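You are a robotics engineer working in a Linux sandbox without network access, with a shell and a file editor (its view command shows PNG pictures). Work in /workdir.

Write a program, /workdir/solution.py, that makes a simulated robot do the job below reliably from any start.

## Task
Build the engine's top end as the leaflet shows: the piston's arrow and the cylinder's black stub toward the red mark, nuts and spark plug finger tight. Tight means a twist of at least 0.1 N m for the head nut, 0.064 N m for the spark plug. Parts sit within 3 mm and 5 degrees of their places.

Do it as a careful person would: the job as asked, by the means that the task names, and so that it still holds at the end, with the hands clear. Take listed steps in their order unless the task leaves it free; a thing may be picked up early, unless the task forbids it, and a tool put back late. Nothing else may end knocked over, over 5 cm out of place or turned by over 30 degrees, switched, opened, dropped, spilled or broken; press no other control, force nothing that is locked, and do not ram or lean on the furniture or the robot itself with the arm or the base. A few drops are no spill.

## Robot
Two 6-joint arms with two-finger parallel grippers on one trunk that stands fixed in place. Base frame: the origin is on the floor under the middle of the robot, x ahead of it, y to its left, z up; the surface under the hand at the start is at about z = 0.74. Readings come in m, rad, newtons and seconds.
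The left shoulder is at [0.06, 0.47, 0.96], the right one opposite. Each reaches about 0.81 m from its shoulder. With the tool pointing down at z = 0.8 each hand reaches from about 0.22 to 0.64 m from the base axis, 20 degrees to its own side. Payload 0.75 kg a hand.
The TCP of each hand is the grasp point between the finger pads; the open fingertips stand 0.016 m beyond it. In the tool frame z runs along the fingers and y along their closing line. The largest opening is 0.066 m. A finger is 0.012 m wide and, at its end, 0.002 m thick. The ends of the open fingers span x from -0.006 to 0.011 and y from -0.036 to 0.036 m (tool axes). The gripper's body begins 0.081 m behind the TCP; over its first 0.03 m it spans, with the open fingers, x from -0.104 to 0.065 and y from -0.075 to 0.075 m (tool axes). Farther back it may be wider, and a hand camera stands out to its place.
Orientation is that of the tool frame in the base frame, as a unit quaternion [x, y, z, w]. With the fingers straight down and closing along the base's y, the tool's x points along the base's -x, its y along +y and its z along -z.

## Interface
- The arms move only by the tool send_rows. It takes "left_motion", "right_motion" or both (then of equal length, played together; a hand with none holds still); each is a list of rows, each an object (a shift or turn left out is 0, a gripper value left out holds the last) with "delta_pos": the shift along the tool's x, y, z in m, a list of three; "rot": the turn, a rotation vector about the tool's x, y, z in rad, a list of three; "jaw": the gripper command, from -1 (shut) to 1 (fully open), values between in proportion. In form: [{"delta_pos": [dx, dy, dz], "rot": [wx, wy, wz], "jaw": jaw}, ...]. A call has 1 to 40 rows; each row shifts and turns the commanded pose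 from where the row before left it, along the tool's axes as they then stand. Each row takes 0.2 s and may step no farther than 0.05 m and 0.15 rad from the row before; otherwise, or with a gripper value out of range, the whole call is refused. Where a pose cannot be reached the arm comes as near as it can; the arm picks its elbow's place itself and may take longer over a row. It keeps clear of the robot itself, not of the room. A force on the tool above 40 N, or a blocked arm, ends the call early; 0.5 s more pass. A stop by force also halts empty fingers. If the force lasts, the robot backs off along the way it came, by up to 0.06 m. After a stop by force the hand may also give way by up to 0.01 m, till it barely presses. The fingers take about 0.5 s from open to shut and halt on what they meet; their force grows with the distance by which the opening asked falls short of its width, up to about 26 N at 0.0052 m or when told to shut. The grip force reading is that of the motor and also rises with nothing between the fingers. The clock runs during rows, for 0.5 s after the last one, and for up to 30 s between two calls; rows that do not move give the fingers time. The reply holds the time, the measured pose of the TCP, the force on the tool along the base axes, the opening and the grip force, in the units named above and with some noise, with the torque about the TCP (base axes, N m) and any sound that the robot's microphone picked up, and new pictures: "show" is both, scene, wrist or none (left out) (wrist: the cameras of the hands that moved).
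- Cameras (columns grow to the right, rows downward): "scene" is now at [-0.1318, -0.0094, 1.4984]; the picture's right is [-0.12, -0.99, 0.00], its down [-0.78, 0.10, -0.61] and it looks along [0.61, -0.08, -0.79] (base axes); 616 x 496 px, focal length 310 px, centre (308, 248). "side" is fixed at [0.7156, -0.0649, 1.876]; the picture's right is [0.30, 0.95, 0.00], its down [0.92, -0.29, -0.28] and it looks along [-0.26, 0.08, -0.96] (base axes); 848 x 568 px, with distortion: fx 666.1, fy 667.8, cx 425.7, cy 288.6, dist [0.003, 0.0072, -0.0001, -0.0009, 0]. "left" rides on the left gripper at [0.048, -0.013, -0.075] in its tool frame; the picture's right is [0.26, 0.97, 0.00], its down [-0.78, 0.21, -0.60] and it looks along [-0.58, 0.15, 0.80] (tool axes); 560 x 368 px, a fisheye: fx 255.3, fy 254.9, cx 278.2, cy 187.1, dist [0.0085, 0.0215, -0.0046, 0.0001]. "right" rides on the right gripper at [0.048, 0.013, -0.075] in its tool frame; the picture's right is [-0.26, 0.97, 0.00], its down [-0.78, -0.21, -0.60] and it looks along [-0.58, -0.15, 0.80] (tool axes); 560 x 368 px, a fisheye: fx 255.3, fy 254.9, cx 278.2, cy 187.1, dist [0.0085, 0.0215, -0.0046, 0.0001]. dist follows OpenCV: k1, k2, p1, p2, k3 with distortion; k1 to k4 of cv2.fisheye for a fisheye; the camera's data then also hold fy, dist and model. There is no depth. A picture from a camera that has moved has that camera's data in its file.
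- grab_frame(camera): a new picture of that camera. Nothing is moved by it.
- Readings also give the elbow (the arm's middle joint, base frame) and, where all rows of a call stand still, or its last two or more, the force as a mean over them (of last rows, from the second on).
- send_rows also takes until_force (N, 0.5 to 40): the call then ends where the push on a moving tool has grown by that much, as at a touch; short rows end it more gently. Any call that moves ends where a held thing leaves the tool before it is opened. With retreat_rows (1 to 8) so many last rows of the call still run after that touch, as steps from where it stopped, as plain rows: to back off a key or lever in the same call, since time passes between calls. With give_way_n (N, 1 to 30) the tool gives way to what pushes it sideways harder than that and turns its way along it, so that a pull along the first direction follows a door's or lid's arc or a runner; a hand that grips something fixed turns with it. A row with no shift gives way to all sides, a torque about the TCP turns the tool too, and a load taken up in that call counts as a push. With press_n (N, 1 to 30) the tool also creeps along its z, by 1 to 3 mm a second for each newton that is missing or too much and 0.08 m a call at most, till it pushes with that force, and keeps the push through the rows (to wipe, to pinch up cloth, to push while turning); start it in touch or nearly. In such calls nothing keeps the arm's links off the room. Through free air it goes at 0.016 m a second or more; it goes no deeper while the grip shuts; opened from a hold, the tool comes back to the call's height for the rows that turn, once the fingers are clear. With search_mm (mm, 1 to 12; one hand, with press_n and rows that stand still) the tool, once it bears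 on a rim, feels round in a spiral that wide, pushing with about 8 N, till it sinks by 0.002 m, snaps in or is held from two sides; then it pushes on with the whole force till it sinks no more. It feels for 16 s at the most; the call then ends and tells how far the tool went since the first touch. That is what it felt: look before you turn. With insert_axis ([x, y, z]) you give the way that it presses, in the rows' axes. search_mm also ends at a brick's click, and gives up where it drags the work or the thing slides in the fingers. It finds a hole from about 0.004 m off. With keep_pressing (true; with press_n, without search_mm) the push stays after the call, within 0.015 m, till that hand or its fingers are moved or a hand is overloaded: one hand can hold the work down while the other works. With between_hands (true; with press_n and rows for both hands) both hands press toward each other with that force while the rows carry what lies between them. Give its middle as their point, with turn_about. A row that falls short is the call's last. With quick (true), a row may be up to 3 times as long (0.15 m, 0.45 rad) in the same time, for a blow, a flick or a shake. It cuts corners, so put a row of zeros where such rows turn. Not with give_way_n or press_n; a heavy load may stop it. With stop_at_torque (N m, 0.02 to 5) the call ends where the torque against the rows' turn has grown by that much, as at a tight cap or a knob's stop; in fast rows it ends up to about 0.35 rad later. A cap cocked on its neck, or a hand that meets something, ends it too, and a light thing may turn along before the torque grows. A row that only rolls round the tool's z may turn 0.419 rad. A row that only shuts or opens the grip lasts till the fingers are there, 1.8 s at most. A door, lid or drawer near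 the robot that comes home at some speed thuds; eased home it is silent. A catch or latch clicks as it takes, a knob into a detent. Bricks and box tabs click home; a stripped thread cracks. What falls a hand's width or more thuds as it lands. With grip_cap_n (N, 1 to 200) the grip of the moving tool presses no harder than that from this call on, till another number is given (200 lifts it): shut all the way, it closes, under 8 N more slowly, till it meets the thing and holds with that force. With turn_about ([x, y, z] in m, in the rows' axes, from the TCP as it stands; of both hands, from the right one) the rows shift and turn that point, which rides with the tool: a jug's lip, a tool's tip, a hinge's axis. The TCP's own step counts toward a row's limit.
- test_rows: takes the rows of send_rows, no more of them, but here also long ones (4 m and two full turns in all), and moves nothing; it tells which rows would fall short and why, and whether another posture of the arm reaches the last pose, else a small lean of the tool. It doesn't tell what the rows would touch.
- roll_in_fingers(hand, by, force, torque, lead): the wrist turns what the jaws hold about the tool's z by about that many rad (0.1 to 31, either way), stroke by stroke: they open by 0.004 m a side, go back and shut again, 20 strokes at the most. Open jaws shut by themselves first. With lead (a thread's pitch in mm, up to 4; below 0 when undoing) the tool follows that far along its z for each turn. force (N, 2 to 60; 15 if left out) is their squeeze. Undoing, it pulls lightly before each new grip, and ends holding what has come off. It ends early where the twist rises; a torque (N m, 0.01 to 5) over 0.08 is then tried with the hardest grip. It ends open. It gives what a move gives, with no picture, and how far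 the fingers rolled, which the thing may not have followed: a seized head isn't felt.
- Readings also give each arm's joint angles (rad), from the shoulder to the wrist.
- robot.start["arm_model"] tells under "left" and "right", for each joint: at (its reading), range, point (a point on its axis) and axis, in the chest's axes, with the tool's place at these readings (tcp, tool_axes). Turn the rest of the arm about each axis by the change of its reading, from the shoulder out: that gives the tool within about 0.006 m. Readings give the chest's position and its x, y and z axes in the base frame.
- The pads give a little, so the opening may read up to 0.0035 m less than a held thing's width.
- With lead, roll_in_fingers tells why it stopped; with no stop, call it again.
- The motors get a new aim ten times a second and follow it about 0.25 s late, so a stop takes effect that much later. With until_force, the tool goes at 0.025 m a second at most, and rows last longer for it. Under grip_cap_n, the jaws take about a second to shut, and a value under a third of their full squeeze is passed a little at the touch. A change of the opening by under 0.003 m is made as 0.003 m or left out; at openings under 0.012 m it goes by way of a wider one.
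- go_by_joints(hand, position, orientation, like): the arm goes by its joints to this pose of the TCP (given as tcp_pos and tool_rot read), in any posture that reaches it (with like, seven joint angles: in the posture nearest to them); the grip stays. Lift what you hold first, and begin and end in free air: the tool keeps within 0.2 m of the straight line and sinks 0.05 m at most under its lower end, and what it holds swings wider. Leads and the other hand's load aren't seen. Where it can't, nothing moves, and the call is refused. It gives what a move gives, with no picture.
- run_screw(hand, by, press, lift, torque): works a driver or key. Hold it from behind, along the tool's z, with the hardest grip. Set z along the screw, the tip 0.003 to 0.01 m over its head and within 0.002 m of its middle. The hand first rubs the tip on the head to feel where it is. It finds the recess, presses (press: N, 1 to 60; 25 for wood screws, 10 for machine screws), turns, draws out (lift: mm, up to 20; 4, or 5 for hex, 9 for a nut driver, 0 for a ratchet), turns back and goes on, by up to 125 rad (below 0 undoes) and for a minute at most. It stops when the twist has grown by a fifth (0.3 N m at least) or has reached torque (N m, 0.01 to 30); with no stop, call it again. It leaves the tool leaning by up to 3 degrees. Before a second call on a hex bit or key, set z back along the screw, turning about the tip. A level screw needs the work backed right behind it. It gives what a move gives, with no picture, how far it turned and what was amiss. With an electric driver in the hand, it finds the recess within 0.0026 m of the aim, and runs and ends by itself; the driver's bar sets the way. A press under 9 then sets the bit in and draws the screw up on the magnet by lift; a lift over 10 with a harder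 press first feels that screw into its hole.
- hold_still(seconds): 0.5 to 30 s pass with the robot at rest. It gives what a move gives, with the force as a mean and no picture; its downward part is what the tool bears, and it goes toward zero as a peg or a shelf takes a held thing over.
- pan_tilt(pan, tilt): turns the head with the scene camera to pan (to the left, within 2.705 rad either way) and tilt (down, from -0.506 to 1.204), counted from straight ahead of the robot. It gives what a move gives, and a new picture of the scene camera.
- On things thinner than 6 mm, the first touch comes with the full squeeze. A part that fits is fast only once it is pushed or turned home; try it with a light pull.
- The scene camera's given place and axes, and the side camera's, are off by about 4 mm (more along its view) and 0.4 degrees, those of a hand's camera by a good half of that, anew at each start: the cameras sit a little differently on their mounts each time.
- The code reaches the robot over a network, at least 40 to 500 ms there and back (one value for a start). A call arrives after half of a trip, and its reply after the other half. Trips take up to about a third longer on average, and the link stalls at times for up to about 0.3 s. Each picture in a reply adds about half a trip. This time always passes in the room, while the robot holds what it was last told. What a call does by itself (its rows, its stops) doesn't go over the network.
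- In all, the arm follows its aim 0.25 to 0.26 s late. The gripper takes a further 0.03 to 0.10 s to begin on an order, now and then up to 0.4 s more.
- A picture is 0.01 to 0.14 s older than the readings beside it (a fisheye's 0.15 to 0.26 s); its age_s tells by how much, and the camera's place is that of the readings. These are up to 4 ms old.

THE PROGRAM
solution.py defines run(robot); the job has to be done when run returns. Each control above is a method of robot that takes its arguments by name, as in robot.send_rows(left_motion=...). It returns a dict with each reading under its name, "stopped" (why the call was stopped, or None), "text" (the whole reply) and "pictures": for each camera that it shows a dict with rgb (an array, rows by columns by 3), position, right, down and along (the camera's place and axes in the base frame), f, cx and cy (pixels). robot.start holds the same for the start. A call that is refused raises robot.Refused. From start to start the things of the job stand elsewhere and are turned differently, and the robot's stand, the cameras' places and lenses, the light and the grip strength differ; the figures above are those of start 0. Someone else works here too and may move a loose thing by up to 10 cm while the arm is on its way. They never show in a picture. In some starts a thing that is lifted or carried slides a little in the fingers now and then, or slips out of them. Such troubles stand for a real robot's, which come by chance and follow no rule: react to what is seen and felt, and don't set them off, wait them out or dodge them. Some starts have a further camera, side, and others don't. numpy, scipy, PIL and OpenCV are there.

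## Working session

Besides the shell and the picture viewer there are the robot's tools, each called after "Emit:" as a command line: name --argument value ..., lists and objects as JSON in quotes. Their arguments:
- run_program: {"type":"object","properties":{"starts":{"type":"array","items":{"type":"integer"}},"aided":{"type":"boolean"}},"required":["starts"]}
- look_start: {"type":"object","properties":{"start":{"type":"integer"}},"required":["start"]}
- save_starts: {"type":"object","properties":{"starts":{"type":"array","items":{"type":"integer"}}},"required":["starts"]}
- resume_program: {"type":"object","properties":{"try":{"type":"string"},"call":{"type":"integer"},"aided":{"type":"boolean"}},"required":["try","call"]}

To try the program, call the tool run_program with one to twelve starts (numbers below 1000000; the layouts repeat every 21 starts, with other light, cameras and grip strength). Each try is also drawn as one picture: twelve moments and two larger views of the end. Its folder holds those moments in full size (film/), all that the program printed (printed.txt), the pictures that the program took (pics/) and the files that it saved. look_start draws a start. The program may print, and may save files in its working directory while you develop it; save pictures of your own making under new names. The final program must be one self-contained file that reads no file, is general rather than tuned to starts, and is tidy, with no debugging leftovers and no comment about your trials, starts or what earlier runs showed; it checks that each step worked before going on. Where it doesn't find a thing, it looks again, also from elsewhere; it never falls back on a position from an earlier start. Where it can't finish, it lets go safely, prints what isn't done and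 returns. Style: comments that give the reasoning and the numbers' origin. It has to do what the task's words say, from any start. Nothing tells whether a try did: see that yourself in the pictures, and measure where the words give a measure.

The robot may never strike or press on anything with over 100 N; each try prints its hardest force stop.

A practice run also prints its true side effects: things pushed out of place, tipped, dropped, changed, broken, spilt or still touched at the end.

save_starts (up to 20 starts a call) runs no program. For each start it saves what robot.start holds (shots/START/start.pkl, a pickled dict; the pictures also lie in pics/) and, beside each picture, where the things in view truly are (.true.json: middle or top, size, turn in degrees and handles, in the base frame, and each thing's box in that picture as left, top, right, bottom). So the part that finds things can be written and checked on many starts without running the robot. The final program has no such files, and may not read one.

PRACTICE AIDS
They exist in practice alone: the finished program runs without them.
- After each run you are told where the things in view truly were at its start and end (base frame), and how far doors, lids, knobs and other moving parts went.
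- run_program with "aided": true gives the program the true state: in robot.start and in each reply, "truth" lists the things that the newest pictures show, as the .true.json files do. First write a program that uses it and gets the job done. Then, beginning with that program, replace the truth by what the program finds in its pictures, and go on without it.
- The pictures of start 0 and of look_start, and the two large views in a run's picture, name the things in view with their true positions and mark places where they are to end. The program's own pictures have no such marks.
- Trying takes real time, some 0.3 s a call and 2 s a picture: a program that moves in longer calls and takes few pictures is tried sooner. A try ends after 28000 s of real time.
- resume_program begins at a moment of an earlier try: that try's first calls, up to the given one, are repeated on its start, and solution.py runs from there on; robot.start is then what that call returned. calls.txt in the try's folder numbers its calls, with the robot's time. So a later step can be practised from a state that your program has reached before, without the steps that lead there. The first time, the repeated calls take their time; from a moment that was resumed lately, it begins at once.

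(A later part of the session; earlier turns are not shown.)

```bash
cd /workdir; cat src/e_arm.py src/f_belief.py src/g_motion.py
```

```text
# ----------------------------------------------------------------------------------------------
# The arms' geometry, from robot.start["arm_model"].  Joints: waist, shoulder, elbow, forearm roll,
# wrist pitch and wrist roll; the left arm's readings are mirrored to match the right's.
# ----------------------------------------------------------------------------------------------

SHOULDER = {'left': np.array([0.06, 0.47, 0.96]), 'right': np.array([0.06, -0.47, 0.96])}
MIRROR = {'left': np.array([-1, 1, 1, -1, 1, -1]), 'right': np.ones(6)}
UPPER_ARM, KINK = np.hypot(0.3, 0.05955), np.arctan2(0.05955, 0.3)
FOREARM, WRIST_TO_TCP = 0.3, 0.1997


def links(side, q):
    """Poses of the upper arm (at the shoulder), forearm (at the elbow) and tool, for any many q."""
    q = np.moveaxis(q, -1, 0)
    upper, fore = rz(q[0]) @ ry(q[1] + KINK), rz(q[0]) @ ry(q[1] + q[2])
    elbow = SHOULDER[side] + upper[..., 2] * UPPER_ARM
    R = fore @ rz(q[3]) @ ry(q[4]) @ rz(q[5])
    tcp = elbow + fore[..., 2] * FOREARM + R[..., 2] * WRIST_TO_TCP
    return pose(SHOULDER[side], upper), pose(elbow, fore), pose(tcp, R)


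def tool_pose(side, q):
    return links(side, q)[2]


def joint_slopes(side, q, point=None):
    """How a point on the tool shifts, and the tool turns, for each joint (6 x 6, base axes)."""
    upper, fore, tool = links(side, q)
    wrist = tool[:3, 3] - tool[:3, 2] * WRIST_TO_TCP
    axes = np.array([Z, upper[:3, 1], upper[:3, 1], fore[:3, 2],
                     fore[:3, :3] @ rz(q[3]) @ Y, tool[:3, 2]])
    origins = np.array([upper[:3, 3], upper[:3, 3], fore[:3, 3], wrist, wrist, wrist])
    return np.c_[np.cross(axes, (tool[:3, 3] if point is None else point) - origins), axes].T


def joints_for(side, T, like=np.zeros(6)):
    """Joint angles for tool poses, with the wrist as in `like`; out of reach the elbow is straight."""
    w = T[..., :3, 3] - T[..., :3, 2] * WRIST_TO_TCP - SHOULDER[side]
    cosine = ((w * w).sum(-1) - UPPER_ARM ** 2 - FOREARM ** 2) / (2 * UPPER_ARM * FOREARM)
    bend = np.arccos(np.clip(cosine, -1, 1))
    waist = np.arctan2(w[..., 1], w[..., 0])
    lean = (np.arctan2(np.hypot(w[..., 0], w[..., 1]), w[..., 2])
            - np.arctan2(FOREARM * np.sin(bend), UPPER_ARM + FOREARM * np.cos(bend)))
    M = (rz(waist) @ ry(lean + bend)).swapaxes(-1, -2) @ T[..., :3, :3]
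    roll = np.arctan2(M[..., 1, 2], M[..., 0, 2])
    flip = np.abs(wrap(roll - like[..., 3])) > np.pi / 2
    return np.stack([waist, lean - KINK, bend + KINK, wrap(roll + np.pi * flip),
                     np.arccos(np.clip(M[..., 2, 2], -1, 1)) * np.where(flip, -1, 1),
                     wrap(np.arctan2(M[..., 2, 1], -M[..., 2, 0]) + np.pi * flip)], -1)


def strain(q):
    """What a posture costs: nothing in the middle of the joints' ranges, infinite beyond them.

    The elbow keeps 0.25 rad from straight, for the controller stops just short of that; the
    shoulder doesn't lean back to the stand; a straight wrist makes both rolls spin.
    """
    room = np.stack([q[..., 2] - KINK - 0.25, 2.75 - q[..., 2], q[..., 1] + 0.4, 1.2 - q[..., 1],
                     2.9 - np.abs(q[..., 3]), 2.05 - q[..., 4], 1.7 + q[..., 4],
                     2.9 - np.abs(q[..., 5]), 1.75 - np.abs(q[..., 0])], -1)
    cost = (np.maximum(1 - room / 0.4, 0) ** 2).sum(-1) + 0.05 * np.abs(q[..., 3]) ** 2
    cost += 2 * np.maximum(1 - np.abs(q[..., 4]) / 0.45, 0) ** 2
    return np.where(room.min(-1) < 0, np.inf, cost)


def gravity_torques(side, q):
    """On each joint, N m; the links' masses are rough, for a fitted factor goes with them."""
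    _, fore, tool = links(side, q)
    elbow, tcp = fore[:3, 3], tool[:3, 3]
    masses = [((SHOULDER[side] + elbow) / 2, 0.9, 2), (elbow + fore[:3, 2] * FOREARM / 2, 0.6, 3),
              (tcp - tool[:3, 2] * 0.12, 0.9, 6)]
    return sum(-9.81 * kg * joint_slopes(side, q, point)[2] * (np.arange(6) < carried_by)
               for point, kg, carried_by in masses)

# ----------------------------------------------------------------------------------------------
# What is believed: one Kalman filter over the errors of the arms, the cameras' mounts and the
# poses of all things.  Each fit of a shape to a picture is a measurement of it, so that every
# look at the engine also tells more of where the hand truly is.
# ----------------------------------------------------------------------------------------------

class Belief:
    def __init__(self):
        self.P, self.members = np.zeros((0, 0)), []

    def enrol(self, member, cov):
        member.slot = slice(len(self.P), len(self.P) + len(cov))
        self.P = np.pad(self.P, (0, len(cov)))
        self.members.append(member)
        self.forget(member, cov)

    def forget(self, member, cov):
        self.P[member.slot], self.P[:, member.slot] = 0, 0
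        self.P[member.slot, member.slot] = cov

    def relative(self, viewer, frame):
        """The pose of a frame as seen from another, and how it depends on the filter's state."""
        M = inv(viewer.T) @ frame.T
        return M, frame.slopes(len(self.P)) - adjoint(inv(M)) @ viewer.slopes(len(self.P))

    def doubt_between(self, viewer, frame):
        J = self.relative(viewer, frame)[1]
        return J @ self.P @ J.T

    def update(self, J, before, change, after):
        """A measurement moved the quantity J x by `change`, and took its doubt from before to after."""
        gain = np.linalg.solve(before, J @ self.P).T
        self.P -= gain @ (before - after) @ gain.T
        self.P = (self.P + self.P.T) / 2
        step = gain @ change
        for member in self.members:
            member.absorb(step[member.slot])

    def tell(self, frame, rows, misses, sigmas):
        """Measures some components of a frame's change of pose directly."""
        J = np.asarray(rows) @ frame.slopes(len(self.P))
        own = J @ self.P @ J.T
        self.update(J, own + np.diag(np.square(sigmas)), np.asarray(misses), np.zeros_like(own))


class Frame:
    """A doubtful pose that stands in the room or rides on a parent frame."""

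    def __init__(self, belief, local, cov, parent=None):
        self.belief, self.local, self.parent = belief, local, parent
        belief.enrol(self, cov)

    @property
    def T(self):
        return self.local if self.parent is None else self.parent.T @ self.local

    def slopes(self, size):
        J = np.zeros((6, size))
        if self.parent is not None:
            J = adjoint(inv(self.local)) @ self.parent.slopes(size)
        J[:, self.slot] += np.eye(6)
        return J

    def absorb(self, change):
        self.local = nudged(self.local, change)

    def set(self, local, cov, parent=None):
        self.local, self.parent = local, parent
        self.belief.forget(self, cov)

    def loosen(self, cov):
        self.belief.P[self.slot, self.slot] += cov


class Thing(Frame):
    def __init__(self, belief, shape, local, cov, kind=None):
        super().__init__(belief, local, cov)
        self.shape, self.kind = shape, kind

    @property
    def middle(self):
        return carry(self.T, self.shape.middle)

# ----------------------------------------------------------------------------------------------
# Moving an arm.  Its true joint angles are those read, plus a fixed offset, plus a sag that grows
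# with the torque of gravity, plus a slop that changes as it travels.  Friction holds each joint
# until its command is ahead by a certain play, so the command leads on the side that it moves to.
# ----------------------------------------------------------------------------------------------

OFFSET = np.array([1.5, 1.5, 1.5, 2.5, 2.0, 3.0]) * DEG     # the tool is off by 2 to 6 degrees
SAG = np.array([0.0, 2.0, 5.0, 5.0, 5.0, 0.0]) * 1e-3       # rad per N m; mean and spread alike
SLOP = np.array([0.7, 0.9, 1.3, 2.5, 2.2, 3.0]) * 1e-3      # rad, what the other two leave over
SLOP_TRAVEL = 0.3                                           # rad of travel in which it is renewed
PLAY = np.array([2.0, 5.5, 6.5, 5.0, 4.0, 3.5]) * 1e-3      # rad to either side, and for the
PLAY_BY_LOAD = np.array([0, 1.7, 0, 0, 0, 0]) * 1e-3        # shoulder more for each N m it bears
STIFFNESS = np.array([150.0, 110, 250, 35, 60, 12])         # N m per rad, from the torque readings
ROW_LIMITS = np.array([0.048, 0.145])                       # m and rad, just under the interface's
GENTLE = 0.08       # share of those limits at which the arm stops without overshooting
LINK = Shape().prism(box(76, 76), -30, 300, edges='').done()


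class Trouble(Exception):
    """A step that didn't work; it may be tried anew."""


class Stopped(Trouble):
    """The robot itself ended a move."""


class Arm:
    def __init__(self, belief, side, start):
        self.belief, self.side = belief, side
        self.error = np.r_[np.zeros(6), SAG * 0.7, np.zeros(6)]
        belief.enrol(self, np.diag(np.r_[OFFSET, SAG + 1e-6, SLOP] ** 2))
        self.held, self.width, self.q = None, 0.0, None
        self.read(start)
        self.lead = np.array([0, -0.008, 0, 0, 0, 0])       # the arm rests a little below its command
        self.halt()
        mount = inv(tool_pose(side, self.q)) @ View(start['pictures'][side]).told
        self.camera = Frame(belief, mount, doubt(2.5, 0.3), self)

    def read(self, reply):
        """Takes in the readings.  The joints read in steps of 1.5 mrad but the TCP and the elbow
        to 0.1 mm, so all are fitted together."""
        side = self.side
        coarse = np.array(reply[side + '_joint angles'])[[0, 1, 3, 4, 5, 6]] * MIRROR[side]
        _, fore, tool = links(side, coarse)
        R = Rotation.from_quat(reply[side + '_tool_rot']).as_matrix()
        misses = np.r_[reply[side + '_tcp_pos'] - tool[:3, 3], turn_of(R @ tool[:3, :3].T),
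                       reply[side + '_elbow'] - fore[:3, 3], np.zeros(6)]
        elbow = joint_slopes(side, coarse, fore[:3, 3])[:3] * (np.arange(6) < 2)
        slopes = np.vstack([joint_slopes(side, coarse), elbow, np.eye(6)])
        weights = 1 / np.repeat([0.1e-3, 0.8e-3, 0.1e-3, 0.55e-3], [3, 3, 3, 6])
        q = coarse + np.linalg.lstsq(slopes * weights[:, None], misses * weights, rcond=None)[0]
        if self.q is not None:
            self._renew_slop(np.exp(-norm(q - self.q) / SLOP_TRAVEL / 2))
        self.q, self.gravity = q, gravity_torques(side, q)
        self.opening = reply[side + '_grip_width']
        self.torque = np.array(reply[side + '_ft_torque'])
        self._pose = None

    def _renew_slop(self, kept):
        P, i = self.belief.P, np.arange(self.slot.stop - 6, self.slot.stop)
        P[i] *= kept
        P[:, i] *= kept
        P[i, i] += SLOP ** 2 * (1 - kept ** 2)
        self.error[12:] *= kept

    @property
    def bias(self):
        return self.error[:6] + self.error[6:12] * self.gravity + self.error[12:]

    @property
    def true_q(self):
        return self.q + self.bias

    @property
    def T(self):
        if self._pose is None:
            self._pose = tool_pose(self.side, self.true_q)
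        return self._pose

    def slopes(self, size):
        own = adjoint(pose(R=self.T[:3, :3].T)) @ joint_slopes(self.side, self.true_q)
        J = np.zeros((6, size))
        J[:, self.slot] = np.c_[own, own * self.gravity, own]
        return J

    def absorb(self, change):
        self.error, self._pose = self.error + change, None

    @property
    def shape(self):
        return hand_shape(round(self.opening / MM, 1))

    def body(self, q=None):
        """The arm as shapes with their poses, to keep clear of and to look past."""
        upper, fore, tool = links(self.side, self.true_q if q is None else q)
        return [(self.shape, tool), (LINK, fore), (LINK, upper)]

    def strain(self, q):
        return strain(q - self.error[:6])

    def halt(self):
        """Takes note that the command now lies where the arm is."""
        self.aim, self.meant, self.way = self.q.copy(), self.true_q, np.zeros(6)

    def play(self, q):
        return PLAY + PLAY_BY_LOAD * np.abs(gravity_torques(self.side, q))

    def rows_to(self, aim, pace):
        """Rows that take the command to these joint angles, at a share of the top speed."""
        count = 1
        while True:
            poses = tool_pose(self.side, np.linspace(self.aim, aim, count + 1))
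            steps = np.array([change_between(a, b) for a, b in zip(poses, poses[1:])])
            sizes = np.linalg.norm(steps.reshape(-1, 2, 3), axis=2) / ROW_LIMITS
            size = max(sizes.max(), np.abs(aim - self.aim).max() / count / 0.2) / pace
            if size <= 1:
                self.aim = aim
                return [{'delta_pos': s[:3].tolist(), 'rot': s[3:].tolist()} for s in steps]
            count = max(count + 1, int(count * size))

    def rows_along(self, path, pace, force=np.zeros(3)):
        """Rows that take the true joints along a path, pressing with a force (N, base axes).

        Where joints turn round, a row of its own takes up most of their play first, so that all
        set out together.
        """
        rows, ahead = [], self.lead - self.bias
        ahead += joint_slopes(self.side, path[-1])[:3].T @ force / STIFFNESS
        for goal in path:
            way = np.where(np.abs(goal - self.meant) > 0.2e-3, np.sign(goal - self.meant), self.way)
            play = self.play(goal)
            if (np.abs(way - self.way) * play).max() > 0.012:
                rows += self.rows_to(self.meant + ahead + (0.85 * way + 0.15 * self.way) * play,
                                     max(pace, 2 * GENTLE))
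            rows += self.rows_to(goal + ahead + way * play, pace)
            self.meant, self.way = goal, way
        return rows
```

```bash
cd /workdir; cat src/h_rig.py src/k_find.py
```

```text
# ----------------------------------------------------------------------------------------------
# The robot as a whole: moves that keep clear of all that is known, and looks that keep it known.
# ----------------------------------------------------------------------------------------------

STAND = Shape().prism(box(600, 1400, at=(-115, 0)), 0, 838, edges='')      # the robot's own table
for _y in (-470, 470):
    STAND.prism(ring(190, 12, (60, _y)), 838, 990, edges='')
STAND.done()
FAR = 0.03                  # clearances beyond this aren't told apart
FIT_FLOOR = doubt(0.15, 0.15)       # what the shapes' own errors leave of any fit
RANDOM = np.random.default_rng(0)


def clearance(side, q, opening, obstacles, load=None, limit=FAR):
    """For each of many postures: the least gap between the arm, with the points `load` of what it
    holds (in the tool's frame), and the table or the obstacles."""
    _, fore, tool = links(side, q)
    load = np.zeros((0, 3)) if load is None else load
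    hand = HAND_BALLS[:, :3] + np.multiply.outer(opening / 2, np.outer(HAND_BALLS[:, 4], Y))
    points = np.concatenate([carry(tool, hand), carry(tool, load),
                             carry(fore, np.outer([0.05, 0.12, 0.19, 0.25], Z))], 1)
    radii = np.r_[HAND_BALLS[:, 3], np.zeros(len(load)), [0.04] * 4]
    gaps = np.minimum(points[..., 2] - TABLE - radii, limit)
    low, high = points.min(1) - limit - 0.04, points.max(1) + limit + 0.04
    for shape, T in obstacles:
        corners = carry(T, shape.corners)
        k = np.flatnonzero(((high > corners.min(0)) & (low < corners.max(0))).all(1))
        local, grown = carry(inv(T), points[k]), (radii + limit)[:, None]
        i, j = np.nonzero(((local > shape.low - grown) & (local < shape.high + grown)).all(2))
        for few in (radii[j] < 0.008, radii[j] >= 0.008):
            a, b = i[few], j[few]
            if len(a):
                gap = shape.distance(local[a, b], limit + radii[b].max()) - radii[b]
                gaps[k[a], b] = np.minimum(gaps[k[a], b], gap)
    return gaps.min(1)


class Rig:
    def __init__(self, robot):
        self.robot, self.belief = robot, Belief()
        self.left, self.right = self.arms = [Arm(self.belief, s, robot.start) for s in SHOULDER]
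        self.things, self.room = [], [(STAND, np.eye(4))]

    def other(self, arm):
        return self.left if arm is self.right else self.right

    # -- Talking to the robot --------------------------------------------------------------------

    def send(self, rows, **options):
        """Plays rows, given for each arm; a stop takes the command back to where the arm is."""
        longest = max(map(len, rows.values()))
        for first in range(0, longest, 40):
            motions = {arm.side + '_motion': (r + [{}] * (longest - len(r)))[first:first + 40]
                       for arm, r in rows.items()}
            reply = self.robot.send_rows(**motions, **options)
            for arm in self.arms:
                arm.read(reply)
            if reply['stopped']:
                for arm in rows:
                    arm.halt()
                raise Stopped(reply['stopped'])
        return reply

    def jaw(self, arm, opening, squeeze=200):
        self.send({arm: [{'jaw': float(np.clip(2 * opening / FULL_OPENING - 1, -1, 1))}]},
                  grip_cap_n=squeeze)

    def line(self, arm, goal):
        """Joint angles along the straight line to a pose, from where the tool is meant to be."""
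        start = tool_pose(arm.side, arm.meant)
        change = change_between(start, goal)
        count = int(max(norm(change[:3]), norm(change[3:]) * 0.15) / 0.0075) + 1
        path = [arm.meant]
        for share in np.arange(1, count + 1) / count:
            path.append(joints_for(arm.side, between(start, goal, share), path[-1]))
        if np.abs(np.diff(path, axis=0)).max() > 0.6 or path[-1][2] < KINK + 0.1:
            raise Trouble('the line is out of reach')
        return path[1:]

    def slide(self, arm, goal, force=np.zeros(3), pace=GENTLE):
        self.send({arm: arm.rows_along(self.line(arm, goal), pace, force) + [{}]})

    def relax(self, arm):
        """Sets the command where the arm is, so that it won't spring when the fingers open."""
        arm.meant, arm.way = arm.true_q, np.zeros(6)
        self.send({arm: arm.rows_to(arm.q + arm.lead, 2 * GENTLE)})

    def settle(self, arm, goal, toward, within=0.6 * MM, point=TIP, tries=5):
        """Brings a point of the tool to its goal in free air, ready to go on `toward` a direction.

        Each joint takes a short run-up the way that it will go on, so its play is always taken up
        alike; what is left of the miss then tells by how much the command has to lead.
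        """
        path = self.line(arm, shifted(goal, -0.005 * toward))
        q = joints_for(arm.side, goal, path[-1])
        way = np.where(joints_for(arm.side, shifted(goal, 0.004 * toward), q) > q, 1, -1)
        rows = arm.rows_along(path[:-1], 2 * GENTLE) if len(path) > 1 else []
        for gain in [1.0] + [0.7] * (tries - 1):
            rows += arm.rows_along([q - way * (0.003 + 0.3 * arm.play(q)), q], GENTLE)
            self.send({arm: rows + [{}] * 2})
            rows = []
            arm.lead = np.clip(arm.lead + gain * (q - arm.true_q), -0.045, 0.045)
            miss = carry(goal, point) - carry(arm.T, point)
            if norm(miss - 0.6 * toward * (miss @ toward)) < within:
                return True
        return False

    # -- Finding a way ---------------------------------------------------------------------------

    def obstacles(self, arm, but=(), other_arm=True):
        found = [(t.shape, t.T) for t in self.things if t not in but and t is not arm.held]
        return found + self.room + (self.other(arm).body() if other_arm else [])

    def gaps(self, arm, q, opening=None):
        load = None if arm.held is None else carry(arm.held.local, arm.held.kind.skin)
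        return clearance(arm.side, q, arm.opening if opening is None else opening,
                         self.obstacles(arm), load)

    def waypoints(self, arm, ends, extra):
        """Postures drawn back and raised from both ends of a way, and random ones about those."""
        lifts = [(back, up) for back in (0, 0.05, 0.11) for up in (0, 0.05, 0.12)][1:]
        nodes = [joints_for(arm.side, shifted(tool_pose(arm.side, q), up * Z) @ pose(-back * Z), q)
                 for q in ends for back, up in lifts]
        nodes += [q + lift * np.array([0, -1, bend, 0, 1 - bend, 0])
                  for q in ends for lift in (0.12, 0.3, 0.55) for bend in (0.0, 1.0)]
        nodes = np.array(nodes + [self.home(arm)])
        a, b = nodes[RANDOM.integers(len(nodes), size=(2, extra))]
        nodes = np.vstack([nodes, a + (b - a) * RANDOM.random((extra, 6)) ** 2
                           + RANDOM.normal(0, 0.12, (extra, 6))])
        nodes = nodes[np.isfinite(arm.strain(nodes))]
        return nodes[self.gaps(arm, nodes) > 0.01]

    def route(self, arm, goal):
        """The shortest clear way by the joints.  It keeps 25 mm clear, or less if it must; near its
        ends the gap need only grow as the way goes on."""
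        ends = np.array([arm.true_q, goal])
        end_gaps, end_places = self.gaps(arm, ends), tool_pose(arm.side, ends)[:, :3, 3]
        for margin, extra in ((0.025, 40), (0.016, 120), (0.01, 250)):
            nodes = np.vstack([ends, self.waypoints(arm, ends, extra)])
            lengths = np.linalg.norm((nodes[:, None] - nodes) * [0.5, 0.5, 0.4, 0.15, 0.2, 0.1], axis=2)
            costs, checked = lengths + 0.03, set()
            while len(checked) < 3 * extra:
                before = dijkstra(costs, indices=1, return_predecessors=True)[1]
                if before[0] < 0:
                    break
                way = [0]
                while way[-1] != 1:
                    way.append(before[way[-1]])
                new = [edge for edge in zip(way, way[1:]) if edge not in checked]
                if not new:
                    return nodes[way[1:]]
                for a, b in new:
                    checked.add((a, b))
                    q = np.linspace(nodes[a], nodes[b], int(lengths[a, b] / 0.012) + 2)
                    gone = np.linalg.norm(tool_pose(arm.side, q)[:, None, :3, 3] - end_places, axis=2)
                    needed = np.minimum((end_gaps - 0.001 + 8 * margin * gone).min(1), margin)
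                    if (self.gaps(arm, q) < needed).any():
                        costs[a, b] = costs[b, a] = np.inf
                        break
            note('route fails at', margin, arm.side, ends, end_gaps)  #D
        raise Trouble('no clear way for the %s arm' % arm.side)

    def travel(self, arm, goal):
        """Goes to joint angles; a still row at each corner keeps the arm from cutting it."""
        rows = []
        for q in self.route(arm, goal):
            rows += arm.rows_along([q], 1.0 if arm.held is None else 0.7) + [{}]
        self.send({arm: rows})

    def home(self, arm):
        """Above its own side of the table, where the arm hides little from the head's camera."""
        y = SHOULDER[arm.side][1]
        return joints_for(arm.side, pose((0.36, 0.9 * y, 1.02), ry(-0.3) @ DOWN))

    # -- Looking ---------------------------------------------------------------------------------

    def shoot(self, *arms):
        """Pictures from these hands; a still row lets the arms come to rest first."""
        pictures = self.send({arm: [{}] for arm in arms}, show='wrist')['pictures']
        views = [View(pictures[arm.side]) for arm in arms]
        for arm, view in zip(arms, views):
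            view.camera = arm.camera
            if arm.held is None and arm.opening > 0.03:
                self.track(view, arm, 0.55)
        return views

    def arrange(self, view, but=None):
        """Tells a picture where its camera is now believed to be, and what may hide things in it."""
        view.T, view.covers = view.camera.T, []
        bodies = [(t.shape, t.T) for t in self.things if t is not but]
        bodies += [body for arm in self.arms for body in arm.body()[(arm is but):]]
        for shape, T in bodies:
            if shape is not LINK or view.camera.parent is None:
                view.covers.append((shape, inv(view.T) @ T))

    def measure(self, view, frame):
        """Fits a frame's shape to a picture, about where it is believed to be; changes nothing."""
        self.arrange(view, frame)
        shape = frame.shape
        M, J = self.belief.relative(view.camera, frame)
        cov = J @ self.belief.P @ J.T + FIT_FLOOR
        i = view.edges(shape, M)[0]
        if len(i) < 12:
            return Fit(M, cov, 0.0, len(i))
        view.keep_covers_near(carry(M, shape.middle), shape.radius + 0.02)
        changes = RANDOM.multivariate_normal(np.zeros(6), cov, 40)
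        guesses = [nudged(M, change) for change in changes]
        points = shape.point[i[::len(i) // 12]]
        moves = np.array([view.pixel(carry(T, points)) for T in guesses]) - view.pixel(carry(M, points))
        slide, warp = moves.mean(1).std(0).max(), (moves - moves.mean(1, keepdims=True)).std()
        starts = [M]
        if slide > 1.3 or warp > 1.3:
            guesses = [M] + guesses[:int(2 * warp ** 2)]
            starts += [T for _, T in view.scan(shape, guesses, min(int(3 * slide + 2), 70))[:3]]
        fits = [view.fit(shape, T, cov, M, 2.3) for T in starts]
        for fit in fits:
            change = change_between(M, fit.T)
            fit.surprise = float(np.sqrt(change @ np.linalg.solve(cov, change)))
        return max(fits, key=lambda fit: fit.score - 0.004 * fit.surprise ** 2)

    def accept(self, view, frame, fit):
        M, J = self.belief.relative(view.camera, frame)
        self.belief.update(J, J @ self.belief.P @ J.T + FIT_FLOOR, change_between(M, fit.T), fit.cov)

    def track(self, view, frame, least=0.4):
        """Measures a frame and takes that in, if the shape fits and is where it could be."""
        fit = self.measure(view, frame)
        fit.good = fit.count >= 12 and fit.score > least and fit.surprise < 5.5
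        if fit.good:
            self.accept(view, frame, fit)
        return fit

    def vantage(self, arm, points, distance, unlike=(), slope=50 * DEG):
        """Joint angles from which the hand's camera sees these points well, from about this slope
        and from another direction than those in `unlike`."""
        middle, mount = points.mean(0), arm.camera.local
        ray = unit(TIP + [-0.004, 0, 0] - mount[:3, 3])
        radial = heading(middle - SHOULDER[arm.side])
        R = np.array([rz(radial + a * DEG) @ ry(-p * DEG) @ DOWN
                      for a in range(-135, 136, 15) for p in range(-20, 61, 10)])
        reach = np.repeat([1.0, 1.25, 1.6], len(R))
        R = np.tile(R, (3, 1, 1))
        rays = R @ ray
        eyes = middle - rays * distance * reach[:, None]
        q = joints_for(arm.side, pose(eyes - R @ mount[:3, 3], R))
        cost = arm.strain(q) + 3 * (reach - 1) + 2 * (np.arcsin(-rays[:, 2]) - slope) ** 2
        cost += 0.15 * np.linalg.norm(q - arm.true_q, axis=1)
        for direction in unlike:
            cost += 4 * np.maximum(rays @ direction - 0.5, 0) ** 2 / 0.25
        order = np.argsort(cost)[:min(np.isfinite(cost).sum(), 150)]
        order = order[self.gaps(arm, q[order]) > 0.018][:50]
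        if not len(order):
            raise Trouble('no place to look from')
        blocking = [(shape, inv(T)) for shape, T in self.obstacles(arm)]
        for k in order:
            hidden = np.any([shape.hides(carry(back, eyes[k]), carry(back, points), -0.5 * MM)
                             for shape, back in blocking], axis=0)
            cost[k] += 6 * hidden.mean()
        return q[order[np.argmin(cost[order])]]

# ----------------------------------------------------------------------------------------------
# Finding things.
# ----------------------------------------------------------------------------------------------

def blobs(mask, least):
    """The pixels of each connected patch that has at least so many."""
    count, labels, stats, _ = cv2.connectedComponentsWithStats(mask.astype(np.uint8))
    return [np.argwhere(labels == k)[:, ::-1] for k in range(1, count) if stats[k, 4] >= least]


def flat_doubt(mm, deg):
    """Of a thing that stands flat on the table."""
    return doubt(np.array([mm, mm, 0.3]), np.array([0.1, 0.1, deg]))


class Finder(Rig):
    def overview(self):
        view = View(self.robot.grab_frame(camera='scene')['pictures']['scene'])
        # The head's camera is told to about 4 mm (more along its view) and 0.4 degrees.
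        if self.head_camera is None:
            self.head_camera = Frame(self.belief, view.told, doubt(np.array([4, 4, 8]), 0.45))
        view.camera = self.head_camera
        self.arrange(view)
        return view

    def find_engine(self, view):
        """By its red mark: the plate is tried all round each red patch."""
        red, green, blue = np.moveaxis(view.soft, 2, 0)
        fits = []
        for pixels in blobs((red > 1.9 * green) & (green < 1.45 * blue) & (red > 60), 6):
            mark = view.on_level(pixels.mean(0), TABLE + PLATE * MM)
            if 0.25 < mark[0] < 0.75 and abs(mark[1]) < 0.5:
                guesses = inv(view.T) @ pose(mark, rz(np.arange(0, 360, 6) * DEG)) @ pose((-0.0715, 0, -0.008))
                fits += [view.fit(ENGINE, T, flat_doubt(10, 5), width=1.7)
                         for _, T in view.scan(ENGINE, guesses, 2, 0)[:3]]
        best = max(fits, key=lambda fit: fit.score * min(fit.count, 150), default=None)
        if best is None or best.score < 0.4:
            raise Trouble("the engine isn't to be seen")
        T = view.T @ best.T
        self.engine = Thing(self.belief, ENGINE, pose((*T[:2, 3], TABLE), rz(heading(T[:3, 0]))),
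                            flat_doubt(12, 3))
        self.things.append(self.engine)
        self.track(view, self.engine, 0.35)

    def calibrate(self, arm):
        """Looks at the engine from several sides, which shows the errors of the arm's joints."""
        target = carry(self.engine.T, np.array([(*stud, z) for stud in STUDS for z in (20, 100, 170)]) * MM)
        rays, good = [], 0
        for distance, slope in ((0.3, 50), (0.24, 35), (0.24, 65), (0.22, 45), (0.3, 55), (0.26, 40)):
            self.travel(arm, self.vantage(arm, target, distance, rays, slope * DEG))
            view, = self.shoot(arm)
            rays.append(view.camera.T[:3, 2])
            good += self.track(view, self.engine).good
            self.glance(view)
            if good == 4:
                return
        if good < 2:
            raise Trouble("the %s hand's camera doesn't make out the engine" % arm.side)

    def glance(self, view):
        pass

    def nearer_arm(self, point):
        return min(self.arms, key=lambda arm: norm(point - SHOULDER[arm.side]))

    def inspect(self, thing, arm):
        """Two close looks from different sides."""
        rays, good = [], 0
        for slope in (55, 40, 65, 45):
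            points = carry(thing.T, thing.kind.skin)
            self.travel(arm, self.vantage(arm, points, 0.115 + thing.shape.radius, rays, slope * DEG))
            view, = self.shoot(arm)
            rays.append(unit(thing.middle - view.camera.T[:3, 3]))
            good += self.track(view, thing).good
            if good == 2:
                return
        if not good:
            raise Trouble("the %s isn't where it was" % thing.kind.name)
```

```bash
cd /workdir; cat src/m_handle.py
```

```text
# ----------------------------------------------------------------------------------------------
# Handling: choosing a grip, taking, putting down and handing over.  A grip is named by its number
# in the part's kind, and each way of doing something has a cost, infinite if it can't be done.
# ----------------------------------------------------------------------------------------------

APPROACH = pose(-np.outer([0, 0.012, 0.028, 0.05], Z))      # a grip, and the hand's way to it
# How well a part's place in the fingers is known, in the tool's axes at the fingertips: the pads
# centre and align it, but it may shift along them and swing about their closing line.
GRIP_DOUBT = doubt(np.array([1.0, 0.4, 1.0]), np.array([1.2, 3.0, 1.2]))
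RELEASE = 0.005         # the fingers open by so much to let go
PAD_GIVE = 0.8 * MM     # by so much the opening reads less than the width of what is held


def posture_costs(arm, poses, opening, obstacles, load=None, needed=1 * MM):
    """The cost of each row of tool poses (many rows, a few poses each); infinite if one of them is
    out of reach or too near to something."""
    q = joints_for(arm.side, poses[:, 0])
    q = joints_for(arm.side, poses, q[:, None])
    costs = arm.strain(q).max(1)
    costs[np.abs(np.diff(q, axis=1)).max((1, 2), initial=0) > 0.9] = np.inf
    opening = np.broadcast_to(opening, len(poses))
    for k in range(poses.shape[1]):
        ok = np.flatnonzero(np.isfinite(costs))
        if len(ok):
            gap = clearance(arm.side, q[ok, k], opening[ok], obstacles, load, 0.008)
            costs[ok] += np.where(gap < needed, np.inf, (1 - gap / 0.008) ** 2)
    return costs


def cheapest(costs, count):
    return np.argsort(costs)[:min(np.isfinite(costs).sum(), count)]


class Handler(Finder):
    def pick_costs(self, arm, thing, T, grips=slice(None), obstacles=None):
        """Of taking a thing that lies at T with each of these grips."""
        if obstacles is None:
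            obstacles = self.obstacles(arm, [thing], other_arm=False)
        kind = thing.kind
        tool = T @ kind.grips[grips]
        poses = np.concatenate([tool[:, None] @ APPROACH, shifted(tool, 0.025 * Z)[:, None]], 1)
        return kind.costs[grips] + posture_costs(arm, poses, kind.openings[grips], obstacles + [(thing.shape, T)])

    def reach_for(self, arm, thing, k):
        """Brings the open fingers round a thing, looking at it anew on the way in, and shuts them."""
        kind, grip = thing.kind, thing.kind.grips[k]
        self.jaw(arm, kind.openings[k])
        self.travel(arm, joints_for(arm.side, thing.T @ grip @ APPROACH[-1]))
        toward = (thing.T @ grip)[:3, 2]
        for back, within in ((0.04, 4 * MM), (0.016, 1 * MM)):
            self.settle(arm, thing.T @ grip @ pose(-back * Z), toward, within, tries=3)
            view, = self.shoot(arm)
            if not self.track(view, thing).good:
                raise Trouble("the %s isn't where it was" % kind.name)
        if norm(change_between(thing.T @ grip @ pose(-back * Z), arm.T)[:2]) > 1.2 * MM:
            self.settle(arm, thing.T @ grip @ pose(-back * Z), toward, 0.8 * MM, tries=3)
        self.slide(arm, thing.T @ grip)
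        off = mmdeg(change_between(thing.T @ grip, arm.T))  #D
        self.jaw(arm, 0, kind.squeeze)
        self.send({arm: [{}] * 2})
        note('grip', kind.name, arm.side, grip_name(grip), 'width', arm.opening, 'off', off, mmdeg(change_between(thing.T @ grip, arm.T)))  #D
        if not -0.0045 < arm.opening - kind.widths[k] < 0.003:
            self.jaw(arm, kind.openings[k])
            self.slide(arm, arm.T @ APPROACH[-1], pace=3 * GENTLE)
            raise Trouble('the fingers missed the %s' % kind.name)
        # The fingers have centred and aligned it.
        pad = pose(TIP)
        off = change_between(grip @ pad, inv(thing.T) @ arm.T @ pad) * [1, 0, 1, 0, 1, 0]
        local = pad @ inv(nudged(grip @ pad, off))
        thing.set(local, doubt_at(GRIP_DOUBT, inv(pad) @ local), arm)
        arm.held, arm.width = thing, kind.widths[k]

    def take(self, arm, thing, k):
        self.reach_for(arm, thing, k)
        lifted = shifted(arm.T, 0.02 * Z)
        self.slide(arm, lifted, pace=2 * GENTLE)
        self.slide(arm, shifted(lifted, 0.012 * Z) @ pose(-0.025 * Z), pace=3 * GENTLE)

    def let_go(self, arm, T, cov, parent=None):
        """Opens the fingers on a thing that now has the pose T, and backs away from it."""
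        thing, arm.held = arm.held, None
        self.relax(arm)
        self.jaw(arm, arm.width + RELEASE, thing.kind.squeeze)
        thing.set(T, cov, parent)
        self.slide(arm, arm.T @ APPROACH[-1], pace=2 * GENTLE)

    def check_hold(self, arm, views, looseness=2.0):
        """Finds the held thing in the fingers anew, since it may have slid on the way."""
        thing = arm.held
        if arm.opening < arm.width - 0.005:
            raise Trouble('the %s has slipped out' % thing.kind.name)
        if thing.kind in (NUT, PLUG):
            # Held over its corners, a hexagon may roll onto its flats.
            flats = thing.kind.widths.min()
            if arm.width > flats and arm.opening + PAD_GIVE < (arm.width + flats) / 2:
                thing.local, arm.width = thing.local @ pose(R=rz(30 * DEG)), flats
        for times in (looseness, 20.0):
            thing.loosen(doubt_at(GRIP_DOUBT * times, inv(pose(TIP)) @ thing.local))
            if any([self.track(view, thing).good for view in views]):
                return
        raise Trouble("the %s isn't to be seen in the fingers" % thing.kind.name)

    def hand_over(self, thing, goal_costs):
        """From the left hand to the right, in the air before the engine; each holds one end."""
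        left, right, kind = self.left, self.right, thing.kind
        self.check_hold(left, self.shoot(left))
        places = np.array([pose((x, y, z), rz(a * DEG)) for x in (0.3, 0.36) for y in (-0.04, 0.04)
                           for z in (0.91, 0.98) for a in (-115, -90, -65, 65, 90, 115)])
        tools = places @ inv(thing.local)
        room = self.obstacles(left, other_arm=False)
        costs = posture_costs(left, tools[:, None], left.opening, room, carry(thing.local, kind.skin), 0.007)
        costs += 60 * (FAR - clearance('left', joints_for('left', tools), left.opening, room))
        wanted, options = cheapest(goal_costs, 200), [(np.inf, 0, 0)]
        for k in cheapest(costs, 8):
            obstacles = room + left.body(joints_for('left', tools[k]))
            total = costs[k] + goal_costs[wanted] + self.pick_costs(right, thing, places[k], wanted, obstacles)
            options.append((total.min(), k, wanted[total.argmin()]))
        cost, k, grip = min(options)
        note('hand over', cost, places[k][:3, 3], grip_name(kind.grips[grip]))  #D
        if np.isinf(cost):
            raise Trouble('no way to hand over the %s' % kind.name)
        self.travel(left, joints_for('left', tools[k]))
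        self.check_hold(left, self.shoot(left))
        self.reach_for(right, thing, grip)
        left.held = None
        self.jaw(left, FULL_OPENING)
        self.slide(left, left.T @ pose(-0.06 * Z), pace=3 * GENTLE)

    def free_spots(self, thing, arms):
        """Level places on the table to put a thing down on, the best first."""
        near_edge = self.engine.T[0, 3] - 0.22 + 0.02 + thing.shape.radius
        spots = np.array([(x, y, TABLE) for x in np.arange(near_edge, 0.62, 0.02) for y in np.arange(-0.5, 0.25, 0.02)])
        gaps = np.min([shape.distance(carry(inv(T), spots + 0.004 * Z), 0.12)
                       for shape, T in self.obstacles(self.right, [thing], other_arm=False)], axis=0)
        gaps -= thing.shape.radius
        reach = [np.linalg.norm(spots[:, :2] - SHOULDER[a.side][:2], axis=1) for a in arms]
        costs = sum((np.abs(r - 0.42) / 0.15) ** 2 for r in reach) - np.minimum(gaps, 0.05) / 0.025
        chosen = []
        for k in np.argsort(costs):
            if gaps[k] > 0.002 and all(norm(spots[k] - s) > 0.035 for s in chosen):
                chosen.append(spots[k])
        return chosen[:6]

    def relay(self, arm, thing, costs, taker, goal_costs):
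        """The best grip to move a thing with, and where to, so that the hand `taker` can then take
        it as the goal asks: (cost, grip, pose)."""
        best, few, wanted = (np.inf, None, None), cheapest(costs, 60), cheapest(goal_costs, 60)
        rest = np.eye(4)
        if thing.kind is PLUG:
            rest = pose(R=thing.T[:3, :3]) @ pose(-thing.shape.middle)
            rest = shifted(rest, -carry(rest, thing.shape.corners)[:, 2].min() * Z)
        for rank, spot in enumerate(self.free_spots(thing, (arm, taker))):
            for yaw in np.arange(0, 360, 15) * DEG:
                T = pose(spot, rz(yaw)) @ rest
                after = (self.pick_costs(taker, thing, T, wanted) + goal_costs[wanted]).min()
                if after + 0.3 * rank < best[0]:
                    total = after + 0.3 * rank + costs[few] + self.pick_costs(arm, thing, T, few)
                    best = min(best, (total.min(), few[total.argmin()], T), key=lambda b: b[0])
            if np.isfinite(best[0]) and rank >= 1:
                break
        return best

    def put(self, arm, T):
        """Sets the held thing down on the table."""
        thing = arm.held
        self.travel(arm, joints_for(arm.side, shifted(T, 0.035 * Z) @ inv(thing.local)))
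        self.check_hold(arm, self.shoot(arm))
        self.settle(arm, shifted(T, 0.016 * Z) @ inv(thing.local), -Z, 2 * MM, tries=3)
        self.slide(arm, shifted(T, -0.003 * Z) @ inv(thing.local))
        note('put at', mmdeg(change_between(T, thing.T)))  #D
        self.let_go(arm, T, doubt(np.array([3, 3, 1]), np.array([1, 1, 4])))

    def fetch(self, thing, taker, goal_costs):
        """Gets a thing into the hand `taker` with a grip that suits the goal."""
        kind, helper = thing.kind, self.other(taker)
        if np.isinf(goal_costs).all():
            raise Trouble('no grip brings the %s to its place' % kind.name)
        for _ in range(4):
            arm = self.nearer_arm(thing.middle)
            self.park(self.other(arm))
            self.inspect(thing, arm)
            costs = {a: self.pick_costs(a, thing, thing.T) for a in self.arms}
            direct = costs[taker] + goal_costs
            note('fetch', kind.name, 'direct', direct.min(), [float(c.min()) for c in costs.values()], truth_off(self, thing))  #D
            if direct.min() < 9:
                self.park(helper)
                return self.take(taker, thing, direct.argmin())
            if kind in (BASE_GASKET, HEAD_GASKET):
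                # A gasket can't be taken up from the bare table, so it is handed over by one end.
                at, lean = kind.grips[:, 0, :] @ np.r_[TIP, 1], -kind.grips[:, 0, 2]
                ends = costs[helper] + np.where((at * lean > 0) & (np.abs(at) > 0.6 * np.abs(at).max()),
                                                8 * (np.abs(lean) - 0.68) ** 2, np.inf)
                self.park(taker)
                self.take(helper, thing, ends.argmin())
                return self.hand_over(thing, goal_costs)
            cost, grip, T, arm = min((self.relay(a, thing, costs[a], taker, goal_costs) + (a,)
                                      for a in self.arms if np.isfinite(costs[a]).any()),
                                     key=lambda b: b[0], default=(np.inf, None, None, None))
            if np.isfinite(direct.min()) and cost > direct.min() - 3:
                self.park(helper)
                return self.take(taker, thing, direct.argmin())
            if np.isinf(cost):
                raise Trouble('no grip on the %s' % kind.name)
            note('relay', arm.side, cost, grip_name(kind.grips[grip]), T[:3, 3], heading(T[:3, 0]) / DEG)  #D
            self.park(self.other(arm))
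            self.take(arm, thing, grip)
            self.put(arm, T)
        raise Trouble('the %s never lies right' % kind.name)

    def park(self, arm):
        if norm(arm.true_q - self.home(arm)) > 0.1:
            self.travel(arm, self.home(arm))
```

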